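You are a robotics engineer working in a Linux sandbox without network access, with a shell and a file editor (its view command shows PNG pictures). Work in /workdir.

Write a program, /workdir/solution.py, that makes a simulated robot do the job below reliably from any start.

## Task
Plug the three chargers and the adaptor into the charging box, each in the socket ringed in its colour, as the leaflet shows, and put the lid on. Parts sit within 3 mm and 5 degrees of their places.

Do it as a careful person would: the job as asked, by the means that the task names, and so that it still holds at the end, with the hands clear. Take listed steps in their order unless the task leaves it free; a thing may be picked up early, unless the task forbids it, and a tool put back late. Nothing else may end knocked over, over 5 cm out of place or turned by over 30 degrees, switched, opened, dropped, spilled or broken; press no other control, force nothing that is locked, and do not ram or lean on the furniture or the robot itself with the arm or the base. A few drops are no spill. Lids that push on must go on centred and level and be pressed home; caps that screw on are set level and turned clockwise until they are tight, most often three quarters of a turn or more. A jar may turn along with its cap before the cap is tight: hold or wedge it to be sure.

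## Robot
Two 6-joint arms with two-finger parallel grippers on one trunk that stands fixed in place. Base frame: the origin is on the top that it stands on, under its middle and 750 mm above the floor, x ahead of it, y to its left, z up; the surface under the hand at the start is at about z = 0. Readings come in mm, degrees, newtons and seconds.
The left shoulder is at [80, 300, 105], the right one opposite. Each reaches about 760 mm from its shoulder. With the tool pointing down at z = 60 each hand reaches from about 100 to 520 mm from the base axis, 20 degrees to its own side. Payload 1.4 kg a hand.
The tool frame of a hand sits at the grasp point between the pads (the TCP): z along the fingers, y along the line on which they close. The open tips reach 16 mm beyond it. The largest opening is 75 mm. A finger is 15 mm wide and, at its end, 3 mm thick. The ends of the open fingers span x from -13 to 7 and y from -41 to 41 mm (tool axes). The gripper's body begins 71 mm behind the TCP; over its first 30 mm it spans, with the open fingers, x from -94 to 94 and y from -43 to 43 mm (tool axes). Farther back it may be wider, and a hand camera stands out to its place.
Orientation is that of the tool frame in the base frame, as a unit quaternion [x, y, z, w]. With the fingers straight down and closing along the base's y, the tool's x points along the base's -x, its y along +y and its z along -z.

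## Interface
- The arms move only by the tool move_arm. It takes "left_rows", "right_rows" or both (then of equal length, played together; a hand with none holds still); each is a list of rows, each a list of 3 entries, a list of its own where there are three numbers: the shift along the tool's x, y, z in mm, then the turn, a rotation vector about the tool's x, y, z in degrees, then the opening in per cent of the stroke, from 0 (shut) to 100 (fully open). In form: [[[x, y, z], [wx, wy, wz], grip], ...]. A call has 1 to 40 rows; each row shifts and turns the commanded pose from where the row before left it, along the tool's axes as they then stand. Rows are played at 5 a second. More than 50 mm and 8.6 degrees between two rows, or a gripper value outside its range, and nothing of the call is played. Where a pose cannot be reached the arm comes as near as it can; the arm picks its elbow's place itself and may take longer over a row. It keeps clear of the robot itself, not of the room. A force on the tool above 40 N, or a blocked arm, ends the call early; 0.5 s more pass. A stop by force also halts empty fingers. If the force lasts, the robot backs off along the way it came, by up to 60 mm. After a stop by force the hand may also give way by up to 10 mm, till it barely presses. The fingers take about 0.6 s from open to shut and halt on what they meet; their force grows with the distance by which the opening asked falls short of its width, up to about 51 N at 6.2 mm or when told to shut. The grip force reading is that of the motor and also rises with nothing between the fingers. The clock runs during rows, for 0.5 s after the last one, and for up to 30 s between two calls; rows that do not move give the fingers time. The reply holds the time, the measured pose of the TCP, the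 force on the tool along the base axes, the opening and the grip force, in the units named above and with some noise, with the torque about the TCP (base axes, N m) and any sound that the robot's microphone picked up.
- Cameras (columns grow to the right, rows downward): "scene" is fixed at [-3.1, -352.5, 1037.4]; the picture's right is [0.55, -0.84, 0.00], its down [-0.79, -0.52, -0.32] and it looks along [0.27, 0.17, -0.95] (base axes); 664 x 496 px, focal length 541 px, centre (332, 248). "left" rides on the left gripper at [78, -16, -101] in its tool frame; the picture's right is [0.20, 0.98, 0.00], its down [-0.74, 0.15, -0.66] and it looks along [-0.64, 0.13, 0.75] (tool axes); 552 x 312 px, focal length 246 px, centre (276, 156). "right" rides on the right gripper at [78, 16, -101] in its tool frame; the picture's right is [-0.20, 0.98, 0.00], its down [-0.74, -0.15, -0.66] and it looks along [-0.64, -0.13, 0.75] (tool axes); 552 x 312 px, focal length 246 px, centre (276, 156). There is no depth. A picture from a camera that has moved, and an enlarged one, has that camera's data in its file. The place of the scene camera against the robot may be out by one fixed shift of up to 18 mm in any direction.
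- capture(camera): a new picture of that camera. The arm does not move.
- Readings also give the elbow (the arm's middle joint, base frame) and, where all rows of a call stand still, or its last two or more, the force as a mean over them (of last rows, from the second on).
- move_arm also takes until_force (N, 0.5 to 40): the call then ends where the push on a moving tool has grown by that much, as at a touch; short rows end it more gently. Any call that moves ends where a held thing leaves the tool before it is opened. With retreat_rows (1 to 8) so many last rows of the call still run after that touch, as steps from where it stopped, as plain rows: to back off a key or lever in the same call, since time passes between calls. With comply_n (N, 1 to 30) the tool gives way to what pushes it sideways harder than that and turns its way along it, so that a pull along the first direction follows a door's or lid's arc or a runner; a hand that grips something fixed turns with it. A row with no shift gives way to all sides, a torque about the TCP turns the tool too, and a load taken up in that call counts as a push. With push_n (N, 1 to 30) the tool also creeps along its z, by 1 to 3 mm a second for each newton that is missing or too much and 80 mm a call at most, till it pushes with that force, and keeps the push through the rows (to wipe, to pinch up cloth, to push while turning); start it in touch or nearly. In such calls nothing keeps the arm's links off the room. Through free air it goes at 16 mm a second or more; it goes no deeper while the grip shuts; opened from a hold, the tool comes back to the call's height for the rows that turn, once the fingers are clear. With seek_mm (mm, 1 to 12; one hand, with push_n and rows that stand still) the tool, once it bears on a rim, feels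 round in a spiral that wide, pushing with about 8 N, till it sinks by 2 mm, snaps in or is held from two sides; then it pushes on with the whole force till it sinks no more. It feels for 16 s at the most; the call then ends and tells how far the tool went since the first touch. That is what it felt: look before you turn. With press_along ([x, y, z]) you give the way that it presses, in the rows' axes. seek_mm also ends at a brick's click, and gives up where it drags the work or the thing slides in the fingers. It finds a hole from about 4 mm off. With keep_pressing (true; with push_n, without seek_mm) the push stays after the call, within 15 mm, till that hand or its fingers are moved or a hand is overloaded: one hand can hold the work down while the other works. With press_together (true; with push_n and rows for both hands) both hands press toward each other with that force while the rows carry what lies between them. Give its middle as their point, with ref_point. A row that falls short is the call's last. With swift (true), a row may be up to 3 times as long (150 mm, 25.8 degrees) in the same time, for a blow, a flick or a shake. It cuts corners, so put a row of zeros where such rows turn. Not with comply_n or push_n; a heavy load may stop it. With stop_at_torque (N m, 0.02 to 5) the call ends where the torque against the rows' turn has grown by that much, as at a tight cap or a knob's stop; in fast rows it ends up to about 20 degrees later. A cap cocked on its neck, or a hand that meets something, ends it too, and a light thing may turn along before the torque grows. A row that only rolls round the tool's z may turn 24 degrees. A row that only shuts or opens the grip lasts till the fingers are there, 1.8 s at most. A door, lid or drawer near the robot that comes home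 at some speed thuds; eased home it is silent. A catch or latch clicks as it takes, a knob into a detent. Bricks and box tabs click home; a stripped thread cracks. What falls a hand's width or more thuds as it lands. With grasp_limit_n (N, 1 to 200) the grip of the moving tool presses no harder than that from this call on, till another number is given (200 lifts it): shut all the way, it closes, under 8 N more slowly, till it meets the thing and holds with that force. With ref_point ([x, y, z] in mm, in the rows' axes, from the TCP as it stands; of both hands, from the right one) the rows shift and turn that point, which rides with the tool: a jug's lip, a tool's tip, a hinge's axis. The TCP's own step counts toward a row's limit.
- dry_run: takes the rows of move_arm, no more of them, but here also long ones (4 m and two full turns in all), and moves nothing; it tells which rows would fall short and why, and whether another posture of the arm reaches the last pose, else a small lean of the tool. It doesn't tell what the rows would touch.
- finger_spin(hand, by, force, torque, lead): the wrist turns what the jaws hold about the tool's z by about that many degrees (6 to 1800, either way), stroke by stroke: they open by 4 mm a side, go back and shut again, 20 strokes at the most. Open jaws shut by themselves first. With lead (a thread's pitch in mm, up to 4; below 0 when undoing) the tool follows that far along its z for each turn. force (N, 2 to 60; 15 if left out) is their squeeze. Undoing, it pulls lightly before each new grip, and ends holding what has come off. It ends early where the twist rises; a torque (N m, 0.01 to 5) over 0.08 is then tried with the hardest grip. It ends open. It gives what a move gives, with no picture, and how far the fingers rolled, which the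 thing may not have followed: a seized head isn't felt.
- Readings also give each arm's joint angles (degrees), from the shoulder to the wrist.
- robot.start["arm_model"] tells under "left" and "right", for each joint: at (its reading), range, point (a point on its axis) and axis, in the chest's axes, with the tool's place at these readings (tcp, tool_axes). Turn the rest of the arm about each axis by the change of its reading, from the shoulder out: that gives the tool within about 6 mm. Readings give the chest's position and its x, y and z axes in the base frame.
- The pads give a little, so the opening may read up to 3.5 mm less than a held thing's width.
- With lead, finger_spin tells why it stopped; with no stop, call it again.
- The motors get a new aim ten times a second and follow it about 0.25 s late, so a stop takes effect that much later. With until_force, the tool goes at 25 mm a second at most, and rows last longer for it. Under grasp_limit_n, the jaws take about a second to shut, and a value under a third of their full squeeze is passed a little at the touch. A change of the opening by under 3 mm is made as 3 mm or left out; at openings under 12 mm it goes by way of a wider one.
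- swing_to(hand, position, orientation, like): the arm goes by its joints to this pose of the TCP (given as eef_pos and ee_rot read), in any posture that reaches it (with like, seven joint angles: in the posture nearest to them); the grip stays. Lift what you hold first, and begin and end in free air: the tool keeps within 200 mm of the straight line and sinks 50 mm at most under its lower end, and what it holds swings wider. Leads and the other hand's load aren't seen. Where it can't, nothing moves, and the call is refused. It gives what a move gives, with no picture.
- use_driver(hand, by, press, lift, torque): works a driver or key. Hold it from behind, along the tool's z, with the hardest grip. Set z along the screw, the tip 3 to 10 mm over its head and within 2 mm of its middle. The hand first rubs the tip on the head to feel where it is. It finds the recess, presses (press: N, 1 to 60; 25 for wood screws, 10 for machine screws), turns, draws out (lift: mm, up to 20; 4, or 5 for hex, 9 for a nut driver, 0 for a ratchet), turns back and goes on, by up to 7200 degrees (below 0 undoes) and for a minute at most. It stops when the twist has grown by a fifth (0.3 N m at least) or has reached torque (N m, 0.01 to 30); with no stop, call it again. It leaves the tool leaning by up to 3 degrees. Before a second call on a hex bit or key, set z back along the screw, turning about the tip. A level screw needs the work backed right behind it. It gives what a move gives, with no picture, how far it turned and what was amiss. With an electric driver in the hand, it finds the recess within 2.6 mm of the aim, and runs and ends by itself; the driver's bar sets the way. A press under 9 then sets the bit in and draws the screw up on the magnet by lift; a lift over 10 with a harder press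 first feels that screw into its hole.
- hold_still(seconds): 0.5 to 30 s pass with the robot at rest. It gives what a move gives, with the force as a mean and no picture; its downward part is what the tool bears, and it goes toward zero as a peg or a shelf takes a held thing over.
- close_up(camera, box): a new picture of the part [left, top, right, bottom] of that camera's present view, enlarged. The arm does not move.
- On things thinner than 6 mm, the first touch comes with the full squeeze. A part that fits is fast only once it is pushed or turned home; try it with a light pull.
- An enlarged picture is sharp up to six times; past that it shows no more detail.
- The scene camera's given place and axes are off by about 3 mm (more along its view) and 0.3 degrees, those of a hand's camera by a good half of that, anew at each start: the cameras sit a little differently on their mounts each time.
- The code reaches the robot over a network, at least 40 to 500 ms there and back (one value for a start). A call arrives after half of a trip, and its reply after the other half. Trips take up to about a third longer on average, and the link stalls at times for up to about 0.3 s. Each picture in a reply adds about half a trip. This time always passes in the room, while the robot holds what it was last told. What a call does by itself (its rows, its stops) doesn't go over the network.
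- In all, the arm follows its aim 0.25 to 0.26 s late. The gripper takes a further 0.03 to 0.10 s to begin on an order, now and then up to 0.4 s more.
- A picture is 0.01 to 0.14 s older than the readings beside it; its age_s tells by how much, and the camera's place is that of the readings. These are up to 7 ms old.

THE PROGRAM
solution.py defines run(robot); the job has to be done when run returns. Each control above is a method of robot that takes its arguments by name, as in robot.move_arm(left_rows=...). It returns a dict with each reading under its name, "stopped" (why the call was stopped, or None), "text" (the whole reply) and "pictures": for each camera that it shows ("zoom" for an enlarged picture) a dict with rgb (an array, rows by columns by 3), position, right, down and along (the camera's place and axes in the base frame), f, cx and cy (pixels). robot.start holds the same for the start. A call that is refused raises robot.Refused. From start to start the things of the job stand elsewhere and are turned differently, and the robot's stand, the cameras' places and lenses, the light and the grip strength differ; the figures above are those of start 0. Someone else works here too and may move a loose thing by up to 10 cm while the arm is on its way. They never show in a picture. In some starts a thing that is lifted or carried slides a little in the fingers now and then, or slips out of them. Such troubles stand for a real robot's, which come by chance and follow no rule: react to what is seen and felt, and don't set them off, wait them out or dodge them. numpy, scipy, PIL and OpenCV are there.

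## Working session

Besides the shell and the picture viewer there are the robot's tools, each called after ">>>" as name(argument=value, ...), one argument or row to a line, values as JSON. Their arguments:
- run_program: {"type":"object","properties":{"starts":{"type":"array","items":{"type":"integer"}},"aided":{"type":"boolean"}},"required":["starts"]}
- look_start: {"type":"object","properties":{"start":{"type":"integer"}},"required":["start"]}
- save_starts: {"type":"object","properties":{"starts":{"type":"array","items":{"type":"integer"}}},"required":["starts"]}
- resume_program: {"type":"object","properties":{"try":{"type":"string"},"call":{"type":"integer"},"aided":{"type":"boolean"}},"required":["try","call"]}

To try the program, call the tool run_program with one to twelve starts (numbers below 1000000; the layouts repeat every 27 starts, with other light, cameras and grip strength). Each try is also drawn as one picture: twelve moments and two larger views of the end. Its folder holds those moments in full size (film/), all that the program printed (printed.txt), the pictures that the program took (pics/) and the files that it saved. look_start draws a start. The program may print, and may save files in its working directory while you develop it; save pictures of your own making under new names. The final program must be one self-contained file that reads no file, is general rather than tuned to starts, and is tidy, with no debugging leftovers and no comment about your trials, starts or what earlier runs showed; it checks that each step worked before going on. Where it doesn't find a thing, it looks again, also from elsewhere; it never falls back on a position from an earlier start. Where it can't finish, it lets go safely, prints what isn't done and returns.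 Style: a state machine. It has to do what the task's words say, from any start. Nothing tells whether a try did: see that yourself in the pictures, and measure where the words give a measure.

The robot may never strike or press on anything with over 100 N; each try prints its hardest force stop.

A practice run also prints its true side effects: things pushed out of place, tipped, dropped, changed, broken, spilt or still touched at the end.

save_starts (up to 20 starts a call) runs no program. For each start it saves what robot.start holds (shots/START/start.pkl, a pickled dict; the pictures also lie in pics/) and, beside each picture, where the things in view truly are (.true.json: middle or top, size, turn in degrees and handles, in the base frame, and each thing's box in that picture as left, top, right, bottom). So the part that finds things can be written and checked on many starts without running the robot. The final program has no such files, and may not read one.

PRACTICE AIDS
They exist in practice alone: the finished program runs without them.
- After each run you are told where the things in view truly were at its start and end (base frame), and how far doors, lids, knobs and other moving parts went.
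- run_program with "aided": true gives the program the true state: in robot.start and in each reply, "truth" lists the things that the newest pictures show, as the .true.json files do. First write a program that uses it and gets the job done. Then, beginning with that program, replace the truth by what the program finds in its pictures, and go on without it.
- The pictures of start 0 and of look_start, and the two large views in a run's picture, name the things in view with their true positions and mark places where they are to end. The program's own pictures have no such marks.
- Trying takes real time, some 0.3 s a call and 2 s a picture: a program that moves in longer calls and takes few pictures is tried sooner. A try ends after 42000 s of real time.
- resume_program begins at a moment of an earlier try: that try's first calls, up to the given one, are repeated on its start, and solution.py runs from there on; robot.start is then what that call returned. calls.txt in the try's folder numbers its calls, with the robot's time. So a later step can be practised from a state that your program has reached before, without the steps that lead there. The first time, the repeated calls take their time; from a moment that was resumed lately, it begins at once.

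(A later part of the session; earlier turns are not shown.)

```bash
cd /workdir && cat src/50_vision.py
```

```text
# ---------------------------------------------------------------- pictures

# Colours against the table's wood, in logarithms: the range of brightness,
# then the middle and the width of red-green and of yellow-blue.
PAINTS = {
    "wood": ((-0.9, 0.7), (0.0, 0.06), (0.02, 0.11)),
    "blue": ((-1.1, 0.4), (-0.45, 0.15), (-0.95, 0.28)),
    "black": ((-3.0, -0.2), (-0.11, 0.08), (-0.36, 0.15)),
    "pink": ((-0.5, 0.7), (0.23, 0.10), (-0.28, 0.13)),
    "grey": ((-0.9, 0.0), (-0.14, 0.05), (-0.42, 0.11)),
    "brown": ((-1.3, 0.0), (0.21, 0.09), (0.15, 0.22)),
    "pale": ((-0.2, 0.7), (-0.06, 0.05), (-0.19, 0.08)),
    "white": ((0.3, 1.2), (-0.11, 0.05), (-0.35, 0.09)),
    "plain": ((-0.5, 0.9), (-0.10, 0.06), (-0.35, 0.11)),
}
BINS = 8  # directions of edges


def tones(rgb):
    red, green, blue = np.moveaxis(np.log(rgb + np.float32(8)), -1, 0)
    return np.stack([(red + green + blue) / 3, red - green, (red + green) / 2 - blue], -1)


def wood_tone(rgb):
    """The table's colour in a camera's picture."""
    light, red, yellow = (all_tones := tones(rgb[::3, ::3].reshape(-1, 3))).T
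    wooden = (yellow > 0.25) & (yellow < 0.9) & (red > 0) & (red < 0.3) & (light > 4.2)
    return np.median(all_tones[wooden], 0) if wooden.mean() > 0.03 else np.array([4.95, 0.12, 0.38])


def contrast(change):
    """The size of a change of colour, in which hue counts for more than shade."""
    red, green, blue = np.moveaxis(change, -1, 0)
    return np.sqrt(((red + green + blue) / 3) ** 2 + 4 * (red - green) ** 2 + ((red + green) - 2 * blue) ** 2 / 2)


class View:
    """A picture and its camera's pose; fingers and balls are parts of the robot that may be in it."""

    def __init__(self, picture, camera, wood, fingers=(), balls=()):
        self.rgb = cv2.GaussianBlur(picture["rgb"].astype(np.float32), (0, 0), 0.7)
        self.f, self.centre = picture["f"], np.array([picture["cx"], picture["cy"]]) - 0.5
        self.size = np.array(self.rgb.shape[1::-1])
        self.pose, self.eye, self.fingers, self.maps = camera, camera[:3, 3], fingers, {}
        self.clear = np.ones(self.rgb.shape[:2], np.float32)
        for piece in fingers:
            cv2.fillConvexPoly(self.clear, cv2.convexHull(self.project(piece).round().astype(np.int32)), 0.0)
        for *centre, radius in balls:
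            if (depth := self.depth(centre)) > 2 * radius:
                cv2.circle(self.clear, self.project(centre).astype(int).tolist(), int(self.f * radius / depth), 0.0, -1)
        light, red, yellow = (tones(self.rgb[::4, ::4]) - wood).reshape(-1, 3).T
        wooden = (np.abs(red) < 0.06) & (np.abs(yellow) < 0.09)
        exposure = np.median(light[wooden]).clip(-0.35, 0.35) if wooden.mean() > 0.15 else 0
        self.wood = (wood + (exposure, 0, 0)).astype(np.float32)

    def depth(self, points):
        return (points - self.eye) @ self.pose[:3, 2]

    def project(self, points):
        local = (points - self.eye) @ self.pose[:3, :3]
        return self.centre + self.f * local[..., :2] / np.maximum(local[..., 2:], 1.0)

    def inside(self, pixels, border=2):
        return ((pixels >= border) & (pixels <= self.size - 1 - border)).all(-1)

    def sample(self, image, pixels):
        """The image's values at a two-dimensional array of pixels; 0 outside."""
        return cv2.remap(image, pixels.astype(np.float32), None, cv2.INTER_LINEAR)

    def shows(self, points):
        """Which of a two-dimensional array of points lie in the picture, clear of the robot."""
        return (self.sample(self.clear, self.project(points)) > 0.9) & (self.depth(points) > 20)

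    def likeness(self, paint):
        """How like a paint each pixel is, from 0 to 1."""
        if paint not in self.maps:
            light, red, yellow = np.moveaxis(tones(self.rgb) - self.wood, -1, 0)
            (darkest, lightest), reds, yellows = PAINTS[paint]
            darkest -= 0.8 * bool(self.fingers)  # a hand shades what its camera sees
            hue = ((red - reds[0]) / reds[1]) ** 2 + ((yellow - yellows[0]) / yellows[1]) ** 2
            murk = 1 + 1.6 * np.maximum(-1.1 - light, 0)  # hue tells little in the dark
            misfit = ((light - light.clip(darkest, lightest)) / 0.15) ** 2 + hue / murk ** 2
            self.maps[paint] = 1 / (1 + (misfit / 4) ** 2)
        return self.maps[paint]

    def edge_map(self, spread):
        """For each direction, how strong an edge lies within about `spread` pixels, from 0 to 1."""
        if spread == 0 and 0 not in self.maps:
            light = cv2.GaussianBlur(self.rgb.mean(2), (0, 0), 3) + 40
            dx, dy = (cv2.Sobel(self.rgb, -1, *order, scale=1 / 4) for order in ((1, 0), (0, 1)))
            across = np.array([cv2.GaussianBlur(contrast(dx * math.cos(a) + dy * math.sin(a)) / light, (0, 0), 0.7)
                               for a in np.arange(BINS) * math.pi / BINS])
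            strength = np.maximum(across - np.roll(across, BINS // 2, 0), 0) ** 2
            self.maps[0] = strength / (strength + max(0.05, 2 * np.median(across)) ** 2)
        elif spread not in self.maps:
            disc = cv2.getStructuringElement(cv2.MORPH_ELLIPSE, (spread // 2 * 2 + 1,) * 2)
            self.maps[spread] = np.array([cv2.GaussianBlur(cv2.dilate(layer, disc), (0, 0), spread / 1.5)
                                          for layer in self.edge_map(0)])
        return self.maps[spread]


class Doubt:
    """How a pose may be off: by shifts (mm) along and turns (degrees) about a frame's axes."""

    def __init__(self, frame, shifts, turns):
        self.parts = [(frame, np.r_[np.broadcast_to(shifts, 3), np.radians(np.broadcast_to(turns, 3))])]

    def also(self, frame, shifts, turns):
        self.parts += Doubt(frame, shifts, turns).parts
        return self

    def count(self):
        return 6 * len(self.parts)

    def poses(self, start, scores):
        """The poses that lie off the start by these rows of standard scores."""
        for k, (frame, sizes) in enumerate(self.parts):
            steps = scores[:, 6 * k:6 * k + 6] * sizes
            moves = np.tile(np.eye(4), (len(steps), 1, 1))
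            moves[:, :3, :3], moves[:, :3, 3] = Rotation.from_rotvec(steps[:, 3:]).as_matrix(), steps[:, :3]
            start = frame @ moves @ inverse(frame) @ start
        return start


class Sketch:
    """The edges and painted patches of a thing that a view should show, in the thing's frame."""

    def __init__(self, view, thing, where, others, held=False):
        self.view, self.held = view, held
        eye = carry(inverse(where), view.eye)
        spacing = max(2.0, thing.spacing * min(np.linalg.norm(eye) / 400, 1))
        edges = [np.c_[rows, np.tile((0, part), (len(rows), 1))]
                 for part, rows in enumerate(block.edges(eye, spacing) for block in thing.blocks)]
        patches = [(block.paint, block.patches(eye, 3 * thing.spacing)) for block in thing.blocks if block.paint]
        for middle, inner, outer, paint in thing.marks:
            angles = np.linspace(0, 2 * math.pi, 36 if inner else 12, endpoint=False)
            rays = np.c_[np.cos(angles), np.sin(angles), np.zeros(len(angles))]
            edges += [np.c_[middle + radius * rays, np.cross(rays, (0, 0, 1)), rays, np.tile((1.5, sign, -1), (len(rays), 1))]
                      for radius, sign in ((inner, -1), (outer, 1)) if radius]
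            patches += [(paint, middle + (inner + outer) / 2 * rays[::3])] * bool(paint)
        edges = np.vstack(edges)
        self.whole = edges[:, 9].sum()

        def shown(points):
            placed = carry(where, points)
            hidden = np.zeros(len(points), bool)
            for block in thing.blocks:
                hidden |= block.hides(eye, points, 0.1 + 0.42 * block.radius)
            for block in others:
                hidden |= block.hides(view.eye, placed, 0.1)
            for piece in view.fingers if held else ():
                hidden |= covered(ConvexHull(piece).equations, view.eye, placed, 2.2)
            return ~hidden

        edges = edges[view.inside(view.project(carry(where, edges[:, :3])), -50)]
        edges = edges[shown(edges[:, :3])]
        self.points, self.directions, self.outward = edges[:, :3], edges[:, 3:6], edges[:, 6:9]
        self.weights, self.signs, self.parts = edges[:, 9:].T  # a sign tells the lighter side
        outline = (self.parts == 0) & (self.weights == 1) & (isinstance(thing, Plug) and not held)
        self.halo = (thing.name, self.points[outline] + 4 * self.outward[outline])
        self.patches = [(paint, points[shown(points)]) for paint, points in patches if len(points)]
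        self.place(where)

    def place(self, where):
        """Find the edges' pixels and outward normals in the picture."""
        self.pixels = self.view.project(carry(where, self.points))
        along, out = (self.view.project(carry(where, self.points + step / 10)) - self.pixels
                      for step in (self.directions, self.outward))
        self.normals = unit(along[:, ::-1] * (-1, 1))
        self.normals *= np.where((self.normals * out).sum(1, keepdims=True) < 0, -1, 1)
        self.scales = self.view.f / np.maximum(self.view.depth(carry(where, self.points)), 1.0)  # pixels a mm

    def look_up(self, points, poses):
        """Rows and columns of the points under each pose, and which of them can be seen."""
        pixels = self.view.project(carry(poses, points))
        columns, rows = np.moveaxis(pixels.round().clip(0, self.view.size - 1).astype(int), -1, 0)
        return rows, columns, self.view.inside(pixels) * (1.0 if self.held else self.view.clear[rows, columns])

    def strength(self, poses, spread, pick):
        """For each pose: the weight of the picked edges that are in sight, and their mean strength."""
        bins = np.round(np.arctan2(*self.normals[pick].T[::-1]) * BINS / math.pi).astype(int) % BINS
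        rows, columns, seen = self.look_up(self.points[pick], poses)
        seen = seen * self.weights[pick]
        return seen.sum(1), (self.view.edge_map(spread)[bins, rows, columns] * seen).sum(1) / (seen.sum(1) + 1e-6)

    def likeness(self, poses, patches):
        """For each pose: how like their paints the patches in sight are."""
        likes, counts = np.zeros((2, len(poses)))
        for paint, points in patches:
            if len(points):
                rows, columns, seen = self.look_up(points[::1 + len(points) // 40], poses)
                likes += (self.view.likeness(paint)[rows, columns] * seen).sum(1) / (seen.sum(1) + 1)
                counts += seen.sum(1) / (seen.sum(1) + 1)
        return likes / (counts + 1e-6)

    def merit(self, poses, spread, every=1):
        """How well each pose explains the picture: near 0.8 at best, near 0 by chance."""
        weight, strength = self.strength(poses, spread, slice(None, None, every))
        colour = 0.5 * (self.likeness(poses, self.patches) - 0.5) - 0.5 * self.likeness(poses, [self.halo])
        return (every * weight / self.whole) ** 0.35 * (strength - 0.3 + colour)

    def slopes(self, doubt, start, scores):
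        """How the edges' pixels move with the doubt's scores: (edges, 2, scores)."""
        poses = doubt.poses(start, np.vstack([scores, scores + 1e-3 * np.eye(len(scores))]))
        pixels = self.view.project(carry(poses, self.points))
        return np.moveaxis(pixels[1:] - pixels[0], 0, -1) / 1e-3

    def search(self, reach):
        """How far along its normal each edge truly lies, in pixels, and how clear it is."""
        view = self.view
        steps = np.arange(-reach - 1, reach + 1.01, 0.25)
        lines = self.pixels[:, None] + steps[:, None] * self.normals[:, None]
        beside = (self.normals[:, ::-1] * (-1, 1) * np.where(self.signs == 0, 1.3, 0.5)[:, None])[:, None]
        colours = sum(view.sample(view.rgb, lines + k * beside) for k in (-1, 0, 1)) / 3
        lightest = colours.min(2)
        change = np.where(self.signs[:, None] == 0, contrast(colours[:, 6:] - colours[:, :-6]),
                          self.signs[:, None] * (lightest[:, 6:] - lightest[:, :-6]))
        change = change / (colours.mean((1, 2))[:, None] + 40)
        before, middle, after, steps = change[:, :-2], change[:, 1:-1], change[:, 2:], steps[4:-4]
        peaks = np.maximum(middle, 0) * (middle >= before) * (middle > after)
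        best = (np.sqrt(peaks) * np.exp(-0.5 * (steps / reach) ** 2)).argmax(1)
        before, middle, after, peaks = (a[np.arange(len(best)), best] for a in (before, middle, after, peaks))
        found = steps[best] + 0.125 * ((before - after) / (before + after - 2 * middle - 1e-9)).clip(-1, 1)
        usable = view.inside(lines[:, [0, -1]]).all(1)
        if not self.held:
            usable &= view.sample(view.clear, lines[:, ::4]).min(1) > 0.5
        return found, usable * peaks ** 2 / (peaks ** 2 + 0.06 ** 2)


class Fit:
    """A thing's pose that best explains a view, starting from a guess with its doubt."""

    def __init__(self, view, thing, start, doubt, others=(), held=False):
        self.view, self.thing, self.start, self.doubt = view, thing, start, doubt
        self.others, self.held = others, held
        self.scores, self.pose = np.zeros(doubt.count()), start
        self.sketch = self.sketched()
        self.merit = -1.0

    def sketched(self):
        return Sketch(self.view, self.thing, self.pose, self.others, self.held)

    def adopt(self, scores):
        self.scores, self.pose = scores, self.doubt.poses(self.start, scores[None])[0]

    def scatter(self, tries):
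        """Search the whole doubt at random, then ever nearer to the best tries."""
        sketch, count = self.sketch, self.doubt.count()
        shown = self.view.inside(sketch.pixels, -20)
        if shown.sum() < 8:
            return self
        slopes = sketch.slopes(self.doubt, self.start, self.scores)[shown].reshape(-1, count)
        stiffness = slopes.T @ slopes / len(slopes)
        spread = 2 ** round(np.clip(math.log2(math.sqrt(np.trace(stiffness)) / 3 + 1e-3), 1, 3))
        chance = np.random.default_rng(0)
        scores = np.vstack([self.scores, 1.2 * chance.standard_normal((tries, count))])
        for size in (spread, spread, max(2, spread // 2), 2):
            merits = sketch.merit(self.doubt.poses(self.start, scores), size, 1 + len(sketch.points) // 150)
            merits = merits - 0.004 * (scores ** 2).sum(1)
            leaders = scores[np.argsort(-merits)[:2 + tries // 300]]
            narrow = np.linalg.cholesky(np.linalg.inv(4 * np.eye(count) + 6 * stiffness / size ** 2))
            jitter = chance.standard_normal((len(leaders), 60, count)) @ narrow.T
            scores = np.vstack([leaders, (leaders[:, None] + jitter).reshape(-1, count)])
        self.adopt(leaders[0])
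        self.merit = merits.max()
        return self

    def polish(self):
        """Draw the model's edges onto the picture's by robust least squares."""
        for round_, reach in enumerate((4, 3, 3, 2, 2, 1.5, 1.5)):
            if round_ in (0, 3):
                self.sketch = self.sketched()
            sketch = self.sketch
            if len(sketch.points) < 8:
                return self
            sketch.place(self.pose)
            found, clear = sketch.search(reach)
            slopes = np.einsum("ni,nik->nk", sketch.normals, sketch.slopes(self.doubt, self.start, self.scores))
            noise = np.hypot(0.6, 0.4 * sketch.scales)
            step = np.zeros(len(self.scores))
            for _ in range(4):
                misses = found - slopes @ step
                weights = sketch.weights * clear / (1 + (misses / (0.5 * reach)) ** 2) ** 2 / noise ** 2
                step = np.linalg.solve(slopes.T @ (slopes * weights[:, None]) + np.eye(len(step)),
                                       slopes.T @ (weights * found) - self.scores)
            self.adopt(self.scores + step)
        sketch.place(self.pose)
        self.merit = sketch.merit(self.pose[None], 0)[0] - 0.002 * self.scores @ self.scores
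        return self

    def edges(self):
        """The weight of the edges in sight, and their strength."""
        return [value[0] for value in self.sketch.strength(self.pose[None], 0, slice(None))]

    def pins(self):
        """How many edge points of a plug's pins are in sight, and their strength."""
        return [value[0] for value in self.sketch.strength(self.pose[None], 0, self.sketch.parts > 0)]
```

```bash
cd /workdir && cat src/55_eyes.py
```

```text
# ---------------------------------------------------------------- finding things

CELL = 4.0
GRID = np.stack(np.meshgrid(np.arange(-140, 760, CELL), np.arange(-1000, 900, CELL), [0.0], indexing="ij"), -1)[:, :, 0]


def in_sight(view, height):
    """Which cells of the table a view shows well, at a height over it."""
    points = GRID + (0, 0, height)
    return view.shows(points) & (unit(view.eye - points)[..., 2] > 0.36)


def from_above(view, paint, height):
    """A paint's likeness over the table's cells, as though all lay at one height."""
    return view.sample(view.likeness(paint), view.project(GRID + (0, 0, height)))


class TableMap:
    """Where bare wood has been seen, and where it ends at the leaflet and the wall."""

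    LEAFLET_SLOPE = 0.42  # mm that it leans back for each mm of height

    def __init__(self):
        self.bare, self.plain = np.zeros((2,) + GRID.shape[:2], bool)
        self.far, self.side = np.full(GRID.shape[1], GRID[-1, 0, 0]), GRID[0, 0, 1]

    def note(self, view, solids):
        """Add what a view shows; returns the cells that it shows bare."""
        seen = in_sight(view, 0)
        for block in solids:
            seen[seen] &= ~block.hides(view.eye, GRID[seen], -8.0)
        bare = ndimage.binary_opening(seen & (from_above(view, "wood", 0) > 0.5), iterations=2)
        islands, _ = ndimage.label(bare)
        bare &= np.bincount(islands.ravel())[islands] * CELL ** 2 > 6000
        self.bare |= bare
        self.plain |= seen & (from_above(view, "plain", 0) > 0.5)
        ahead = GRID[:, 0, 0] > 330
        far = self.first_wall(self.plain[ahead], self.bare[ahead], GRID[ahead, 0, 0])
        self.far = ndimage.minimum_filter1d(ndimage.median_filter(far, 25), 13)
        beside = GRID[0, :, 1] < BASES["right"][1] - 120
        along = (GRID[:, 0, 0] > 0) & (GRID[:, 0, 0] < 400)
        plain, bare_ = (cells[along][:, beside].T[::-1] for cells in (self.plain, self.bare))
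        self.side = np.percentile(self.first_wall(plain, bare_, GRID[0, beside, 1][::-1]), 70)
        return bare

    @staticmethod
    def first_wall(plain, bare, places):
        """For each column, the first place from which on it is white or grey instead of wood."""
        coming = [ndimage.uniform_filter1d(cells.astype(float), 25, 0, origin=-12) for cells in (plain, bare)]
        wall = plain & ~bare & (coming[0] > 0.25) & (coming[1] < 0.08)
        return np.where(wall.any(0), places[wall.argmax(0)], places[-1])

    def room(self, points):
        far = np.interp(points[..., 1], GRID[0, :, 1], self.far)
        return np.minimum(0.92 * (far + self.LEAFLET_SLOPE * points[..., 2] - points[..., 0]),
                          points[..., 1] - self.side)

    def is_bare(self, points):
        rows, columns = ((points[:, :2] - GRID[0, 0, :2]) / CELL).round().astype(int).T
        return self.bare[rows.clip(0, len(GRID) - 1), columns.clip(0, GRID.shape[1] - 1)].mean() > 0.9

    def bare_spots(self, radius):
        bare = ndimage.distance_transform_edt(ndimage.binary_closing(self.bare, iterations=2)) * CELL > radius
        return GRID[::5, ::5][bare[::5, ::5], :2]


def likely_spots(view, thing, free, count):
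    """Poses from above (x, y, yaw) at which the view's colours best match the thing's."""
    small = isinstance(thing, Plug)
    rest = thing.resting("back", 0, 0, 0) if small else np.eye(4)
    parts = [(block.paint, block.corners().min(0), block.corners().max(0), 1.0)
             for block in thing.solids(rest) if block.paint]
    parts += [(paint, np.subtract(middle, outer), np.add(middle, (outer, outer, 0)), 1.5)
              for middle, _, outer, paint in thing.marks if paint in ("blue", "pink")]
    reach = int(max(np.abs([low[:2], high[:2]]).max() for _, low, high, _ in parts) / CELL) + 9
    cells = np.moveaxis(np.mgrid[-reach:reach + 1, -reach:reach + 1], 0, -1) * CELL
    yaws = range(0, 180, 45) if small else range(0, 360 if thing.marks else 180, 5)
    matches = np.zeros((len(yaws),) + GRID.shape[:2], np.float32)
    for paint, low, high, weight in parts:
        height = high[2] * (0.7 if small else 1)
        layer = np.where(in_sight(view, height), from_above(view, paint, height), np.float32(0.05))
        for match, yaw in zip(matches, yaws):
            local = cells @ turn("z", yaw)[:2, :2]
            beyond = np.maximum(low[:2] - local, local - high[:2]).max(-1)
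            inner, rim = beyond <= 0, np.abs(beyond - (25 if small else 10)) < 6
            match += weight * cv2.filter2D(layer, -1, inner / inner.sum() - rim / rim.sum())
    best = np.where(free, matches.max(0), 0)
    if small:
        wooden = in_sight(view, 0) * np.maximum(from_above(view, "wood", 0), from_above(view, "brown", 0))
        best *= np.minimum(0.3 + 1.5 * cv2.filter2D(wooden, -1, rim / rim.sum()), 1)
    peaks = np.argwhere((best == ndimage.maximum_filter(best, 11)) & (best > 0.12))
    peaks = sorted(map(tuple, peaks), key=lambda cell: -best[cell])[:count]
    return [(*GRID[cell][:2], yaws[matches[(slice(None),) + cell].argmax()]) for cell in peaks]


class Eyes:
    """The cameras: takes views, and finds the world's things in them."""

    SURE, PLAUSIBLE, FAINT = 0.55, 0.38, 0.3  # merits of a fit

    def __init__(self, link, world):
        self.link, self.world = link, world
        pictures = link.robot.start["pictures"]
        self.lenses = {name: (p["f"], (p["cx"], p["cy"]), np.array(p["rgb"].shape[1::-1])) for name, p in pictures.items()}
        self.woods = {name: wood_tone(picture["rgb"]) for name, picture in pictures.items()}
        scene = pictures["scene"]
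        axes = Rotation.from_matrix(np.c_[scene["right"], scene["down"], scene["along"]])
        self.scene_pose = pose(axes.as_matrix(), scene["position"])

    def register(self):
        """Correct the scene camera's place by where it sees the arms' feet."""
        fit = Fit(self.view("scene"), make_feet(), np.eye(4), Doubt(shift(60), 10, 0.3)).scatter(3000).polish()
        if fit.merit > 0.05:
            self.scene_pose = inverse(fit.pose) @ self.scene_pose

    def camera_pose(self, camera):
        arm = self.world.arms.get(camera)
        return arm.tool() @ arm.mount() if arm else self.scene_pose

    def view(self, camera, around=None, sharpest=3.0):
        """A new view, enlarged round some points to `sharpest` pixels a mm at the most."""
        where, (f, centre, size), box = self.camera_pose(camera), self.lenses[camera], None
        if around is not None:
            local = carry(inverse(where), around)
            pixels = (f * local[:, :2] / np.maximum(local[:, 2:], 20) + centre).clip(0, size)
            part = max((np.ptp(pixels, axis=0) / size).max(), f / abs(local[:, 2].mean()) / sharpest, 0.18)
            if part < 0.85:
                corner = ((pixels.min(0) + pixels.max(0) - part * size) / 2).clip(0, size - part * size)
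                box = np.r_[corner, corner + part * size].round().astype(int).tolist()
        fingers, balls = [], []
        for arm in self.world.arms.values():
            centres, radii = arm.balls(arm.joints(), arm.width())
            balls += [(*BASES[arm.side][:2], z, 45) for z in (30, 90)]
            if arm.side == camera:
                fingers = [carry(arm.tool(), piece) for piece in finger_outlines(arm.width())]
            else:
                balls += np.c_[centres[0], radii + 6][radii > 4].tolist()
        return View(self.link.picture(camera, box), where, self.woods[camera], fingers, balls)

    def doubt(self, camera, frame, shifts, turns):
        """Doubt about a thing in a frame of its own, with that about the camera's pose."""
        doubt = Doubt(frame, shifts, turns)
        if camera not in self.world.arms:
            return doubt.also(frame, (3, 3, 7), 0.4)
        arm = self.world.arms[camera]
        looseness = (10.0, 6.0, 3.5, 2.5, 1.8, 1.4, 1.0)[min(len(arm.sightings), 6)]
        return doubt.also(arm.tool(), 1.3 * looseness, 0.35 * looseness)

    def others(self, thing):
        """The blocks that may hide a thing."""
        blocks = [block for other in self.world.things([thing]) for block in other.solids()]
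        for arm in self.world.arms.values():
            if arm.held not in (None, thing):
                blocks += arm.held.solids(arm.tool() @ arm.in_hand)
        return blocks

    def grounded(self, fit):
        """A fit's pose, slid along the line of sight till the thing rests on what lies under it."""
        thing, where, eye = fit.thing, fit.pose, fit.view.eye
        if isinstance(thing, Plug):
            seen, lowest = carry(where, thing.middle), thing.solids(where)[0].corners()[:, 2].min()
            floors = [0.0, STRIP_TOP if self.world.over_box(seen) else RAIL_TOP if where[2, 2] > 0.9 else 0.0]
            rise = min((floor - lowest for floor in floors), key=abs)
        else:
            seen, rise = where[:3, 3] + (0, 0, 20), -where[2, 3]
            where = standing(*where[:2, 3], heading(where), where[2, 3])
        return pose(None, (seen - eye) * rise / (seen[2] - eye[2])) @ where

    def fit(self, camera, view, thing, start, shifts, turns):
        """An unrefined fit, doubtful about level axes through the thing's middle."""
        middle = carry(start, thing.middle)
        frame = standing(*middle[:2], heading(start), middle[2])
        return Fit(view, thing, start, self.doubt(camera, frame, shifts, turns), self.others(thing))

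    def plug_guesses(self, view, plug, point, faces):
        """Resting poses of a plug whose middle lies on the ray through a point."""
        ray, holder = point - view.eye, self.world.holder

        def on_ray(height):
            return view.eye + ray * (height - view.eye[2]) / ray[2]

        floors = [0.0] + [STRIP_TOP] * self.world.over_box(on_ray(50))
        guesses = []
        for face, floor in itertools.product(faces, floors):
            spot = on_ray(carry(plug.resting(face, 0, 0, 0, floor), plug.middle)[2])
            guesses += [plug.resting(face, *spot[:2], yaw, floor) for yaw in range(0, 360, 15)]
        if holder.pose is not None:
            x, y, _ = carry(inverse(holder.pose), on_ray(RAIL_TOP + plug.middle[2]))
            if abs(y) < 25 and abs(x) < 150:
                guesses += [holder.pose @ plug.resting("bottom", x, 0, yaw, RAIL_TOP)
                            for yaw in ((0,) if plug.symmetric else (0, 180))]
        return guesses

    def want_of_pins(self, fit):
        """The merit that a plug's fit loses where no pins are seen to tell it from a plain block."""
        count, strength = fit.pins()
        if count > 8:
            return 0.4 * max(0.0, 0.6 - strength)
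        return 0.0 if fit.pose[2, 2] > 0.9 else 0.08

    def identify(self, camera, plug, point, odd_poses=False):
        """The best fit of a plug near a point, whichever way it lies."""
        view = self.view(camera, Block(point - 48, point + 48).corners(), 2.4)
        rounds = [("back",) if plug.symmetric else ("back", "front")] + [("left", "right", "top")] * odd_poses
        best = None
        for faces in rounds:
            fits = [self.fit(camera, view, plug, guess, (5, 5, 0.3), (0.5, 0.5, 6)).scatter(150)
                    for guess in self.plug_guesses(view, plug, point, faces)]
            fits = sorted(fits, key=lambda fit: -fit.merit)[:8]
            fits = [self.fit(camera, view, plug, fit.pose, (2, 2, 0.3), (0.5, 0.5, 3)).polish() for fit in fits]
            for fit in sorted(fits, key=lambda fit: -fit.merit)[:3]:
                leaning = self.fit(camera, view, plug, fit.pose, 3, (7, 7, 4)).scatter(900).polish()
                leaning.merit -= 0.05 if self.world.room_for(plug, leaning.pose) < 8 else 0.15
                fits.append(leaning)
            for fit in fits:
                fit.merit -= self.want_of_pins(fit)
            best = max(fits + [best] * bool(best), key=lambda fit: fit.merit)
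            if best.merit > self.SURE:
                break
        return best

    def locate(self, camera, thing, guess, shifts, turns):
        """The fit of a big thing near a guess."""
        around = thing.corners(guess)
        view = self.view(camera, np.vstack([around + shifts * 3, around - shifts * 3]))
        return self.fit(camera, view, thing, guess, (shifts, shifts, 0.1), (0.1, 0.1, turns)).scatter(3000).polish()

    def search(self, camera, view, thing, odd_poses=False):
        """The best fit of a thing anywhere in a view, or None."""
        best = None
        free = self.world.table.room(GRID) > 5
        taken = [other.solids()[0] for other in self.world.things([thing]) if isinstance(other, Plug)]
        for block in taken + FIXTURES[:-1]:
            free &= block.distance(GRID + (0, 0, 20)) > 5
        for place in thing.not_at:
            free &= np.linalg.norm(GRID[..., :2] - place[:2], axis=-1) > 35
        for x, y, yaw in likely_spots(view, thing, free, 6 if isinstance(thing, Plug) else 3):
            if isinstance(thing, Plug):
                fit = self.identify(camera, thing, np.array([x, y, 0.7 * thing.size[1]]), odd_poses)
            else:
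                fit = self.locate(camera, thing, standing(x, y, yaw), 9, 2.5)
            if fit.merit > (best.merit if best else self.PLAUSIBLE):
                best = fit
            if fit.merit > self.SURE:
                break
        return best

    def track(self, camera, thing, shifts, turns, near=None):
        """The fit of a thing that should be where it was, in a view of it or of the part near a point."""
        around = thing.corners() if near is None else Block(near - 70, near + 70).corners()
        view = self.view(camera, np.vstack([around + 12, around - 12]))
        return self.fit(camera, view, thing, thing.pose, shifts, turns).scatter(900).polish()

    def held(self, arm, view, shifts, turns):
        """The fit of what an arm holds; the fingers leave it free only in their own plane."""
        doubt = Doubt(arm.tool() @ shift(z=8), (shifts, 0.7, shifts), (0.8, turns, 0.8))
        return Fit(view, arm.held, arm.tool() @ arm.in_hand, doubt, self.others(arm.held), True).scatter(900).polish()

    @staticmethod
    def sign_of_pins(fit):
        """Above 0 where a held plug's pins are at the end that its fit has them, below 0 where they are not."""
        other = Fit(fit.view, fit.thing, fit.pose @ fit.thing.end_for_end, fit.doubt, fit.others, True)
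        return sum(sign * (strength - 0.4) for sign, (count, strength) in ((1, fit.pins()), (-1, other.pins()))
                   if count > 12)
```

```bash
cd /workdir && cat src/70_job.py | head -290
```

```text
# ---------------------------------------------------------------- the job

class Job:
    """The state machine: each state is a method that returns the next state."""

    PATIENCE = 10  # setbacks with one part before the job is given up
    HARDEST_PUSH = 36.0

    def __init__(self, robot):
        self.link = Link(robot)
        self.arms = {side: Arm(self.link, side) for side in BASES}
        self.world = World(self.arms)
        self.eyes = Eyes(self.link, self.world)
        self.waiting = self.world.plugs + [self.world.lid]
        self.arm = self.grasp = self.station = self.seat = self.plan = self.inspected_by = None
        self.shunned_grasps, self.shunned_stations, self.setbacks = [], [], 0
        self.unseen = self.lost_at = None
        self.last_resorts = [self.put_back, self.lay_down, self.report]

    @property
    def part(self):
        return self.waiting[0]

    # ------------------------------------------------------------ moves

    def move(self, arm, q):
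        if joint_margin(q) < 0:
            raise Setback(f"the {arm.side} arm cannot reach its aim")
        arm.go(route(self.world, arm, q))

    def park(self, arm):
        if np.abs(arm.joints() - arm.home).max() > 0.1:
            self.move(arm, arm.home)

    def travel(self, arm, q):
        """Move an arm through free air, with the other one out of its way."""
        for other in self.arms.values():
            if other is not arm:
                self.park(other)
        self.move(arm, q)

    def look_at(self, arm, targets, distances, near=None, clutter=CLUTTER):
        q, costs = viewpoints(self.world, arm, targets, distances, clutter)
        if not len(q):
            raise Setback(f"the {arm.side} arm finds no place to look from")
        near = arm.joints() if near is None else near
        self.travel(arm, q[np.argmin(costs + 0.5 * np.linalg.norm(q - near, axis=1))])

    def lift(self, arm, height):
        """Raise the tool straight up."""
        arm.go(in_rows(raised(arm, arm.joints(), arm.tool()[2, 3] + height)))

    def hand_for(self, where, above=0.0):
        """The tool's pose that puts what it holds some height above a pose."""
        return shift(z=above) @ where @ inverse(self.arm.in_hand)

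    def let_go(self, spare, height):
        arm = self.arm
        arm.relax()
        arm.held.pose = arm.tool() @ arm.in_hand
        arm.set_opening(self.grasp.opening(spare))
        arm.held = None
        self.lift(arm, height)

    # ------------------------------------------------------------ looking round

    def missing(self):
        world = self.world
        needed = [world.box, world.lid] + [world.holder] * bool(world.plugs) + world.plugs[::-1]
        return [thing for thing in needed if thing.pose is None]

    def lose(self, thing, what):
        self.lost_at, thing.last_pose, thing.pose = thing.centre(), thing.pose, None
        raise Setback(f"the {thing.name} part {what}")

    @staticmethod
    def found(thing, fit, where):
        """Take over a thing's new pose; a plug whose pins are hidden stays the way round that it was."""
        before = thing.last_pose if thing.pose is None else thing.pose
        if isinstance(thing, Plug) and not thing.symmetric:
            if fit.pins()[0] > 20:
                thing.trust = 0.6
            elif before is not None:
                where = min((where, where @ thing.end_for_end), key=lambda option: gap(option, before)[1])
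        thing.pose = where

    def look_round(self, camera):
        """Search one view for all that is missing; returns the view and the cells that it shows bare."""
        view = self.eyes.view(camera)

        def find(things):
            for thing in things:
                if fit := self.eyes.search(camera, view, thing, odd_poses=self.lost_at is not None):
                    self.found(thing, fit, self.eyes.grounded(fit))

        find([thing for thing in self.missing() if not isinstance(thing, Plug)])
        bare = self.world.table.note(view, self.eyes.others(None))
        find([thing for thing in self.missing() if isinstance(thing, Plug)])
        return view, bare

    def begin(self):
        self.eyes.register()
        return self.survey

    def survey(self):
        """Look for what is missing with the scene camera, past the arms in several places."""
        self.unseen = np.ones(GRID.shape[:2], bool)
        for yaws in ((50, -20), (-25, 40), (90, 85)):
            for arm, yaw in zip(self.arms.values(), yaws):
                self.move(arm, arm.upright(yaw))
            self.unseen &= ~self.look_round("scene")[1]
            if not self.missing():
                return self.choose
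        return self.sweep if self.world.box.pose is None else self.scout

    def sweep(self):
        """Look for the box with the hands' cameras, from high over the table."""
        for side, yaw in (("right", 5), ("right", 55), ("left", -55), ("left", -5), ("right", -30), ("left", 40)):
            arm = self.arms[side]
            self.travel(arm, arm.upright(yaw))
            if fit := self.eyes.search(side, self.eyes.view(side), self.world.box):
                self.world.box.pose = self.eyes.grounded(fit)
                return self.scout
        raise Setback("the box is not to be seen")

    def scout(self):
        """Look with the hands' cameras wherever no view has shown bare wood."""
        world = self.world
        near = world.box.centre() if self.lost_at is None else self.lost_at
        reach = np.min([np.linalg.norm(GRID - base, axis=-1) for base in BASES.values()], 0)
        worth = (reach < 640) * (GRID[..., 0] > 0) * np.exp(-(np.linalg.norm(GRID - near, axis=-1) / 320) ** 2)
        for _ in range(12):
            if not self.missing():
                return self.choose
            wanted = ndimage.binary_opening(self.unseen & (world.table.room(GRID) > 10), iterations=2)
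            cell = np.unravel_index(ndimage.gaussian_filter(wanted * worth, 40 / CELL).argmax(), worth.shape)
            around = np.linalg.norm(GRID - GRID[cell], axis=-1)
            targets = GRID[(around < 70) & wanted][::23] + (0, 0, 38)
            self.unseen &= around > 35
            for arm in sorted(self.arms.values(), key=lambda arm: np.linalg.norm(GRID[cell] - BASES[arm.side])):
                if len(targets) and len(viewpoints(world, arm, targets, (240, 300), 60)[0]):
                    self.calibrate(arm)
                    self.look_at(arm, targets, (240, 300), clutter=60)
                    view, bare = self.look_round(arm.side)
                    seen = in_sight(view, 20) & (np.linalg.norm(GRID - view.eye, axis=-1) < 380)
                    for wall in world.box.solids()[:4]:
                        seen[seen] &= ~wall.hides(view.eye, GRID[seen] + (0, 0, 20), 0.0)
                    self.unseen &= ~bare & ~ndimage.binary_erosion(seen, iterations=5)
                    break
        if self.missing():
            for thing in self.missing():
                thing.not_at = []
            raise Setback("not found: " + ", ".join(thing.name for thing in self.missing()))
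        return self.choose

    def calibrate(self, arm):
        """Learn the arm's errors from views of the box in very different postures."""
        box = self.world.box
        rings = carry(box.pose, [(0, y, STRIP_TOP) for y in SOCKETS.values()])
        tried = []
        while len(arm.sightings) < 6:
            q, costs = viewpoints(self.world, arm, rings, (190, 230, 280, 340))
            if len(tried) - len(arm.sightings) == 4 or not len(q):
                arm.forget()
                self.lose(box, f"is not made out by the {arm.side} hand's camera")
            novelty = np.min([np.linalg.norm((q - seen) * (1.5, 1.5, 1.5, 1, 1.5, 0.6), axis=1) for seen in tried], 0) if tried else 0
            tried.append(q[np.argmin(0.5 * costs - novelty + 0.1 * np.linalg.norm(q - arm.joints(), axis=1))])
            self.travel(arm, tried[-1])
            fit = self.eyes.fit(arm.side, self.eyes.view(arm.side), box, box.pose, 0.1, 0.1).scatter(4000).polish()
            if fit.merit > Eyes.SURE - 0.1:
                arm.calibrate(box.pose @ inverse(fit.pose) @ fit.view.pose)

    def refine(self, thing, shifts, turns, near=None):
        """Bring a thing's pose up to date in the hand's camera; returns whether it was made out."""
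        fit = self.eyes.track(self.arm.side, thing, (shifts, shifts, 0.3), (0.3, 0.3, turns), near)
        if fit.merit > Eyes.FAINT:
            thing.pose = fit.pose
        return fit.merit > Eyes.FAINT

    def follow(self, thing, shifts, turns, near=None):
        if not self.refine(thing, shifts, turns, near):
            self.lose(thing, "is not where it was")

    # ------------------------------------------------------------ taking a part

    def choose(self):
        """Plan the way of the next part, and pick the arm that takes it."""
        if not self.waiting:
            return self.finish
        if self.missing():
            return self.survey
        if self.arm and self.arm.held:
            return self.bring
        for with_table, leeway, fair in Regrasps.EFFORTS:
            self.plan = Regrasps(self.world, self.part, with_table, leeway)
            cost, self.arm, self.grasp = self.plan.first_grasp(self.shunned_grasps)
            if cost < fair:
                break
        if not np.isfinite(cost):
            raise Setback(f"there is no way to take the {self.part.name} part")
        if self.inspected_by is not self.arm:
            return self.inspect
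        return self.sight_box if self.part is self.world.lid else self.take

    def inspect(self):
        """Look at the part from close by."""
        arm, part, holder = self.arm, self.part, self.world.holder
        self.calibrate(arm)
        arm.set_opening(STROKE)
        near = arm.solve(part.pose @ self.grasp.frame)
        if part is self.world.lid:
            self.look_at(arm, part.solids()[1].corners()[1::2], (240, 290), near)
            self.follow(part, 6, 2)
        else:
            corners = part.solids()[0].corners()
            tips = carry(part.pose, [(s * PIN_SPACING / 2, 0, 3 - PIN_LENGTH) for s in (-1, 1)])
            self.look_at(arm, np.vstack([corners[np.argsort(corners[:, 2])[4:]], tips]), (160, 190, 230), near, 10)
            if min(block.distance(part.centre()) for block in holder.solids()) < 70:
                self.follow(holder, 5, 1.5, part.centre())
            fit = self.eyes.identify(arm.side, part, part.centre(), odd_poses=True)
            if fit.merit < Eyes.SURE - 0.08:
                fit = self.eyes.search(arm.side, self.eyes.view(arm.side), part, odd_poses=True)
            if fit is None or fit.merit < Eyes.SURE - 0.08:
                part.not_at.append(part.centre())
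                self.lose(part, "is not where it was")
            self.found(part, fit, fit.pose)
        self.inspected_by = arm
        return self.choose

    def sight_box(self):
        """The lid will hide the box: measure it beforehand, from the posture that puts the lid on."""
        _, station = self.plan.next_station(self.arm, self.grasp)
        if station.final:
            hover = shift(z=25) @ station.pose @ self.grasp.frame
            self.travel(self.arm, self.arm.solve(shift(z=20) @ hover))
            self.arm.settle(hover, 1.5, 2, 8)
            self.follow(self.world.box, 2, 0.5)
        return self.take

    def take(self):
        arm, part, grasp = self.arm, self.part, self.grasp
        self.inspected_by = None
        self.shunned_grasps.append((arm.side, grasp.frame))
        tool = part.pose @ grasp.frame
        room = self.world.room(arm, arm.solve(tool), grasp.opening(4.5), [part])[0][0]
        arm.set_opening(grasp.opening(np.clip(2 + room / 2, 3.5, 10)))
        height = max(25, part.corners()[:, 2].max() + 10 - carry(tool, (0, 0, FINGER_TIP))[2])
        self.travel(arm, arm.solve(shift(z=height) @ tool))
        self.follow(part, 2, 2)
        arm.settle(shift(z=height) @ part.pose @ grasp.frame, 1.2)
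        goal = shift(z=1.5) @ part.pose @ grasp.frame
        if arm.line(goal, 5, until_force=14) or arm.tool()[2, 3] > goal[2, 3] + 11:
            raise Setback(f"the fingers met something at the {part.name} part")
        self.refine(part, 1, 1)
        arm.settle(part.pose @ grasp.frame, 1.2, 2)
        arm.in_hand = inverse(grasp.squared(inverse(part.pose) @ arm.tool()))
        arm.set_opening(0)
        if not -5 < arm.width() - grasp.width < 2.5:
            raise Setback(f"the fingers did not close on the {part.name} part")
        arm.held = part
        self.lift(arm, 35)
        self.check_hold()
        self.shunned_grasps.pop()
        return self.bring

    def check_hold(self, view=None):
        """Make sure that the arm still holds its part, and measure how; returns whether it has slid."""
        arm = self.arm
        part, before = arm.held, arm.in_hand
        if arm.width() < self.grasp.width - 7:
            arm.held, part.pose = None, arm.tool() @ before
            self.lose(part, "has slipped out")
        if view is None:
            corners = part.corners(arm.tool() @ before)
            view = self.eyes.view(arm.side, np.vstack([corners + 10, corners - 10]))
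        fit = self.eyes.held(arm, view, 1.0, 2.0)
        if fit.merit < Eyes.SURE:
            wider = self.eyes.held(arm, view, 5.0, 12.0)
            fit = wider if wider.merit > fit.merit + 0.05 else fit
        if fit.merit > Eyes.FAINT:
            arm.in_hand = inverse(arm.tool()) @ fit.pose
            if isinstance(part, Plug) and not part.symmetric:
                self.weigh_ends(self.eyes.sign_of_pins(fit))
        distance, angle = gap(before, arm.in_hand)
        return distance > 4 or angle > 5

    def weigh_ends(self, sign):
        """Add to or take from the trust in which way round the held plug is."""
        arm = self.arm
        arm.held.trust = min(arm.held.trust + sign, 0.8)
```

```bash
cd /workdir && cat src/70_job.py | tail -n +291
```

```text
        if arm.held.trust < -0.1:
            arm.held.trust, arm.in_hand = -arm.held.trust, arm.in_hand @ arm.held.end_for_end

    # ------------------------------------------------------------ putting it down

    def bring(self):
        """Choose where the held part goes next."""
        grasp = Grasp(inverse(self.arm.in_hand), self.grasp.width)
        for with_table, leeway, fair in Regrasps.EFFORTS:
            self.plan = Regrasps(self.world, self.part, with_table, leeway)
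            cost, self.station = self.plan.next_station(self.arm, grasp, self.shunned_stations)
            if cost < fair - 1.5:
                break
        if not np.isfinite(cost):
            raise Setback(f"there is no place to take the {self.part.name} part to")
        self.seat = inverse(self.world.box.pose) @ self.station.pose
        return {"socket": self.insert, "rim": self.cover}.get(self.station.kind, self.set_down)

    def set_down(self):
        """Stand the held plug in the holder's slot, or lay the held part on the table."""
        arm, part, holder, where = self.arm, self.part, self.world.holder, self.station.pose
        in_holder = self.station.kind == "holder"
        if in_holder:
            place = inverse(holder.pose) @ where
            spot = carry(where, list(itertools.product((-25, 25), (-12, 12), (1,))))
            self.look_at(arm, spot, (180, 210, 250), arm.solve(self.hand_for(where)))
            self.follow(holder, 6, 1.5)
            where = holder.pose @ place
        self.shunned_stations.append(where)
        self.travel(arm, arm.solve(self.hand_for(where, PIN_LENGTH + 14)))
        if self.check_hold():
            self.shunned_stations.pop()
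            return self.bring
        if in_holder:
            self.refine(holder, 1, 0.3, where[:3, 3])
            where = holder.pose @ place
        arm.settle(self.hand_for(where, PIN_LENGTH + 5), 0.8)
        arm.line(self.hand_for(where, -5), 2.5, until_force=8)
        if (arm.tool() @ arm.in_hand)[2, 3] > where[2, 3] + 8:
            raise Setback(f"the {part.name} part met something on its way down")
        self.shunned_stations.pop()
        self.let_go(4.5, 45)
        part.pose = where
        self.setbacks += 0.5
        if self.setbacks > self.PATIENCE:
            raise Setback(f"the {part.name} part gets no nearer to its place")
        return self.choose

    def aim(self, seat):
        """Measure the held plug and the box in one picture; returns the plug's height over its seat."""
        arm, box = self.arm, self.world.box
        body = arm.held.solids(arm.tool() @ arm.in_hand)[0]
        around = np.vstack([body.corners(), carry(box.pose @ seat, Block((-75, -35, 0), (75, 35, 0)).corners())])
        view = self.eyes.view(arm.side, around)
        self.check_hold(view)
        fit = self.eyes.fit(arm.side, view, box, box.pose, (1.5, 1.5, 0.1), (0.1, 0.1, 0.4)).scatter(900).polish()
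        weight, strength = fit.edges()
        if weight > 15 and strength < 0.5:
            self.lose(box, "is not where it was")
        box.pose = fit.pose
        return (inverse(box.pose @ seat) @ arm.tool() @ arm.in_hand)[2, 3]

    def insert(self):
        """Bring the pins into their holes by sight."""
        arm, box = self.arm, self.world.box
        seat, before = self.seat, arm.in_hand
        self.travel(arm, arm.solve(self.hand_for(box.pose @ seat, PIN_LENGTH + 55)))
        self.aim(seat)
        if gap(before, arm.in_hand)[1] > 5:
            return self.bring
        arm.settle(self.hand_for(box.pose @ seat, PIN_LENGTH + 52), 1.5, 2)
        arm.settle(self.hand_for(box.pose @ seat, PIN_LENGTH + 22), 1.0, 2, 8)
        heights = (12, 6, 2)
        for aside in ((0, 0), (0, 0), (0, 1.5), (0, -1.5), (1.5, 0), (-1.5, 0)):
            for height in heights:
                self.aim(seat)
                arm.settle(self.hand_for(box.pose @ seat @ shift(*aside), PIN_LENGTH + height), 0.8, 3, 5)
            self.link.sounds = ""
            arm.line(self.hand_for(box.pose @ seat @ shift(*aside)), 3, until_force=10)
            if self.aim(seat) < PIN_LENGTH - 3:
                return self.push_home
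            self.lift(arm, 18)
            heights = (6, 2)
        if not self.part.symmetric:
            self.weigh_ends(-0.5)
        raise Setback(f"the {self.part.name} plug does not find its holes")

    def bear_down(self, hardest):
        """Push the held part straight down, ever harder or till it snaps in; then ease off."""
        arm = self.arm
        rest, lead, force = arm.aimed, push_lead(arm.joints(), arm.in_hand[:3, 3]), 0.0
        while "snap" not in self.link.sounds and arm.push() < hardest - 2 and force < 1.7 * hardest:
            force += min(8, 1.2 * (hardest - arm.push()))
            if arm.steer(rest + force * lead, 4):
                return
        arm.steer(rest, 6)

    def push_home(self):
        """Push the plug till it snaps in, leaning it another way for each try."""
        arm, box = self.arm, self.world.box
        for lean in (None, turn("x", 2), turn("x", -2), turn("y", 2), turn("y", -2)):
            if lean is not None:
                arm.line(self.hand_for(box.pose @ self.seat @ lean), 3)
            self.bear_down(self.HARDEST_PUSH)
            if "snap" in self.link.sounds:
                break
        self.let_go(2.5, 45)
        return self.check_plug

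    def check_plug(self):
        """See that the plug stands in its socket, all the way down."""
        plug, box = self.part, self.world.box
        plug.pose = box.pose @ self.seat
        fit = self.eyes.track(self.arm.side, plug, (0.5, 0.5, 4), 1.0)
        proud = (fit.pose - plug.pose)[2, 3]
        if fit.edges()[1] < 0.5:
            self.lose(plug, "is not in its socket")
        if proud > (4.0 if "snap" in self.link.sounds else 1.5):
            return self.press_top
        self.world.plugged_in(plug, self.seat)
        return self.next_part

    def press_top(self):
        """Press a plug that stands proud of its socket home with the shut fingers."""
        arm, plug = self.arm, self.part
        self.count_setback(f"the {plug.name} plug does not go home")
        top = carry(plug.pose, (0, 0, plug.size[2]))
        tool = pose(arm.tool()[:3, :3], top) @ shift(z=-FINGER_TIP)
        self.lift(arm, 20)
        arm.set_opening(0)
        arm.settle(shift(z=PIN_LENGTH + 8) @ tool, 1.0)
        arm.line(tool, 3, until_force=8)
        arm.in_hand = shift(z=FINGER_TIP)
        self.bear_down(self.HARDEST_PUSH)
        self.lift(arm, 30)
        arm.set_opening(self.grasp.opening(4.5))
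        return self.check_plug

    def rock(self, reach):
        """Slide the lid to and fro over the rim under a light push, so that its lip can drop in."""
        arm = self.arm
        lead = 8 * push_lead(arm.joints(), arm.in_hand[:3, 3])
        ways = [(0, 0), (0, 1), (0, -1), (0, 0), (1, 0), (-1, 0), (0, 0)]
        shifts = np.array([pose(None, self.station.pose[:3, :2] @ way * reach) for way in ways])
        corners = [arm.aimed, *(arm.solve(shifts @ arm.tool(arm.aimed)) + lead), arm.aimed]
        arm.play(np.vstack([np.linspace(a, b, 6)[1:] for a, b in zip(corners[:-1], corners[1:])]))

    def lid_miss(self, where):
        """How far a pose of the lid lies beside its seat, and how high its highest corner is over it."""
        plate = self.world.lid.blocks[0].corners()
        misses = carry(where, plate) - carry(self.station.pose, plate)
        return np.linalg.norm(misses.mean(0)[:2]), misses[:, 2].mean(), misses[:, 2].max()

    def cover(self):
        """Lower the lid onto the box, work its lip inside the rim and press it home."""
        arm, where = self.arm, self.station.pose
        self.link.sounds = ""
        self.travel(arm, arm.solve(self.hand_for(where, 45)))
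        if self.check_hold():
            return self.bring
        for reach in (5, 7, 9):
            arm.settle(self.hand_for(where, 25), 1.5, 2, 8)
            self.check_hold()
            arm.settle(self.hand_for(where, LID_LIP + 5), 0.6, 4, 5)
            arm.line(self.hand_for(where, 2), 3, until_force=10)
            arm.line(self.hand_for(where, 0), 3, until_force=10)
            self.rock(reach)
            aside, height, _ = self.lid_miss(arm.tool() @ arm.in_hand)
            if aside < 4 and height < 1.5:
                break
            if reach < 9:
                self.lift(arm, 20)
        self.bear_down(20)
        self.let_go(8, 30)
        return self.check_lid

    def check_lid(self):
        """See that the lid lies on the box, centred and level."""
        lid = self.part
        fit = self.eyes.track(self.arm.side, lid, (2, 2, 2.5), (1.5, 0.8, 0.8))
        if fit.merit < Eyes.FAINT:
            self.lose(lid, "is not on the box")
        lid.pose = fit.pose
        aside, _, highest = self.lid_miss(lid.pose)
        if aside > 4.5 or highest > 3.8:
            raise Setback("the lid does not lie flat on the box")
        return self.next_part

    def next_part(self):
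        self.waiting.pop(0)
        self.shunned_grasps, self.shunned_stations, self.setbacks = [], [], 0
        return self.choose

    # ------------------------------------------------------------ setbacks and the end

    def count_setback(self, what):
        """Count a try that is made again without a new beginning."""
        self.setbacks += 1
        if self.setbacks >= self.PATIENCE:
            raise Setback(what)

    def recover(self, setback):
        """The state that follows a setback."""
        self.inspected_by = None
        if self.setbacks < self.PATIENCE:
            self.setbacks += 1
            return self.withdraw
        print(f"Giving up: {setback}.")
        return self.last_resorts.pop(0)

    def withdraw(self):
        """Get the hands clear of whatever they were at."""
        for arm in self.arms.values():
            arm.relax()
            if arm.held is None and arm.opening == 0:
                arm.set_opening(max(arm.width(), self.grasp.width) + 9)
            self.lift(arm, max(0, 130 - arm.tool()[2, 3]))
            if arm.held is not None:
                self.check_hold()
        return self.choose

    def put_back(self):
        """Return what is in the hand to where it was taken."""
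        arm = self.arm
        self.withdraw()
        if arm and arm.held:
            self.travel(arm, arm.solve(self.hand_for(arm.held.pose, 35)))
        return self.lay_down

    def lay_down(self):
        """Lower what is in the hand onto whatever lies under it, and let go."""
        arm = self.arm
        if arm and arm.held:
            lowest = arm.held.corners(arm.tool() @ arm.in_hand)[:, 2].min()
            arm.line(shift(z=-lowest - 5) @ arm.tool(), 4, until_force=6)
            self.let_go(4.5, 60)
        return self.finish

    def finish(self):
        for arm in self.arms.values():
            self.park(arm)
        return self.report

    def report(self):
        if self.waiting:
            print("Not done: " + ", ".join(f"the {part.name} part" for part in self.waiting) + ".")
        return None


def run(robot):
    job = Job(robot)
    state = job.begin
    while state:
        try:
            state = state()
        except Setback as setback:
            state = job.recover(setback)
```

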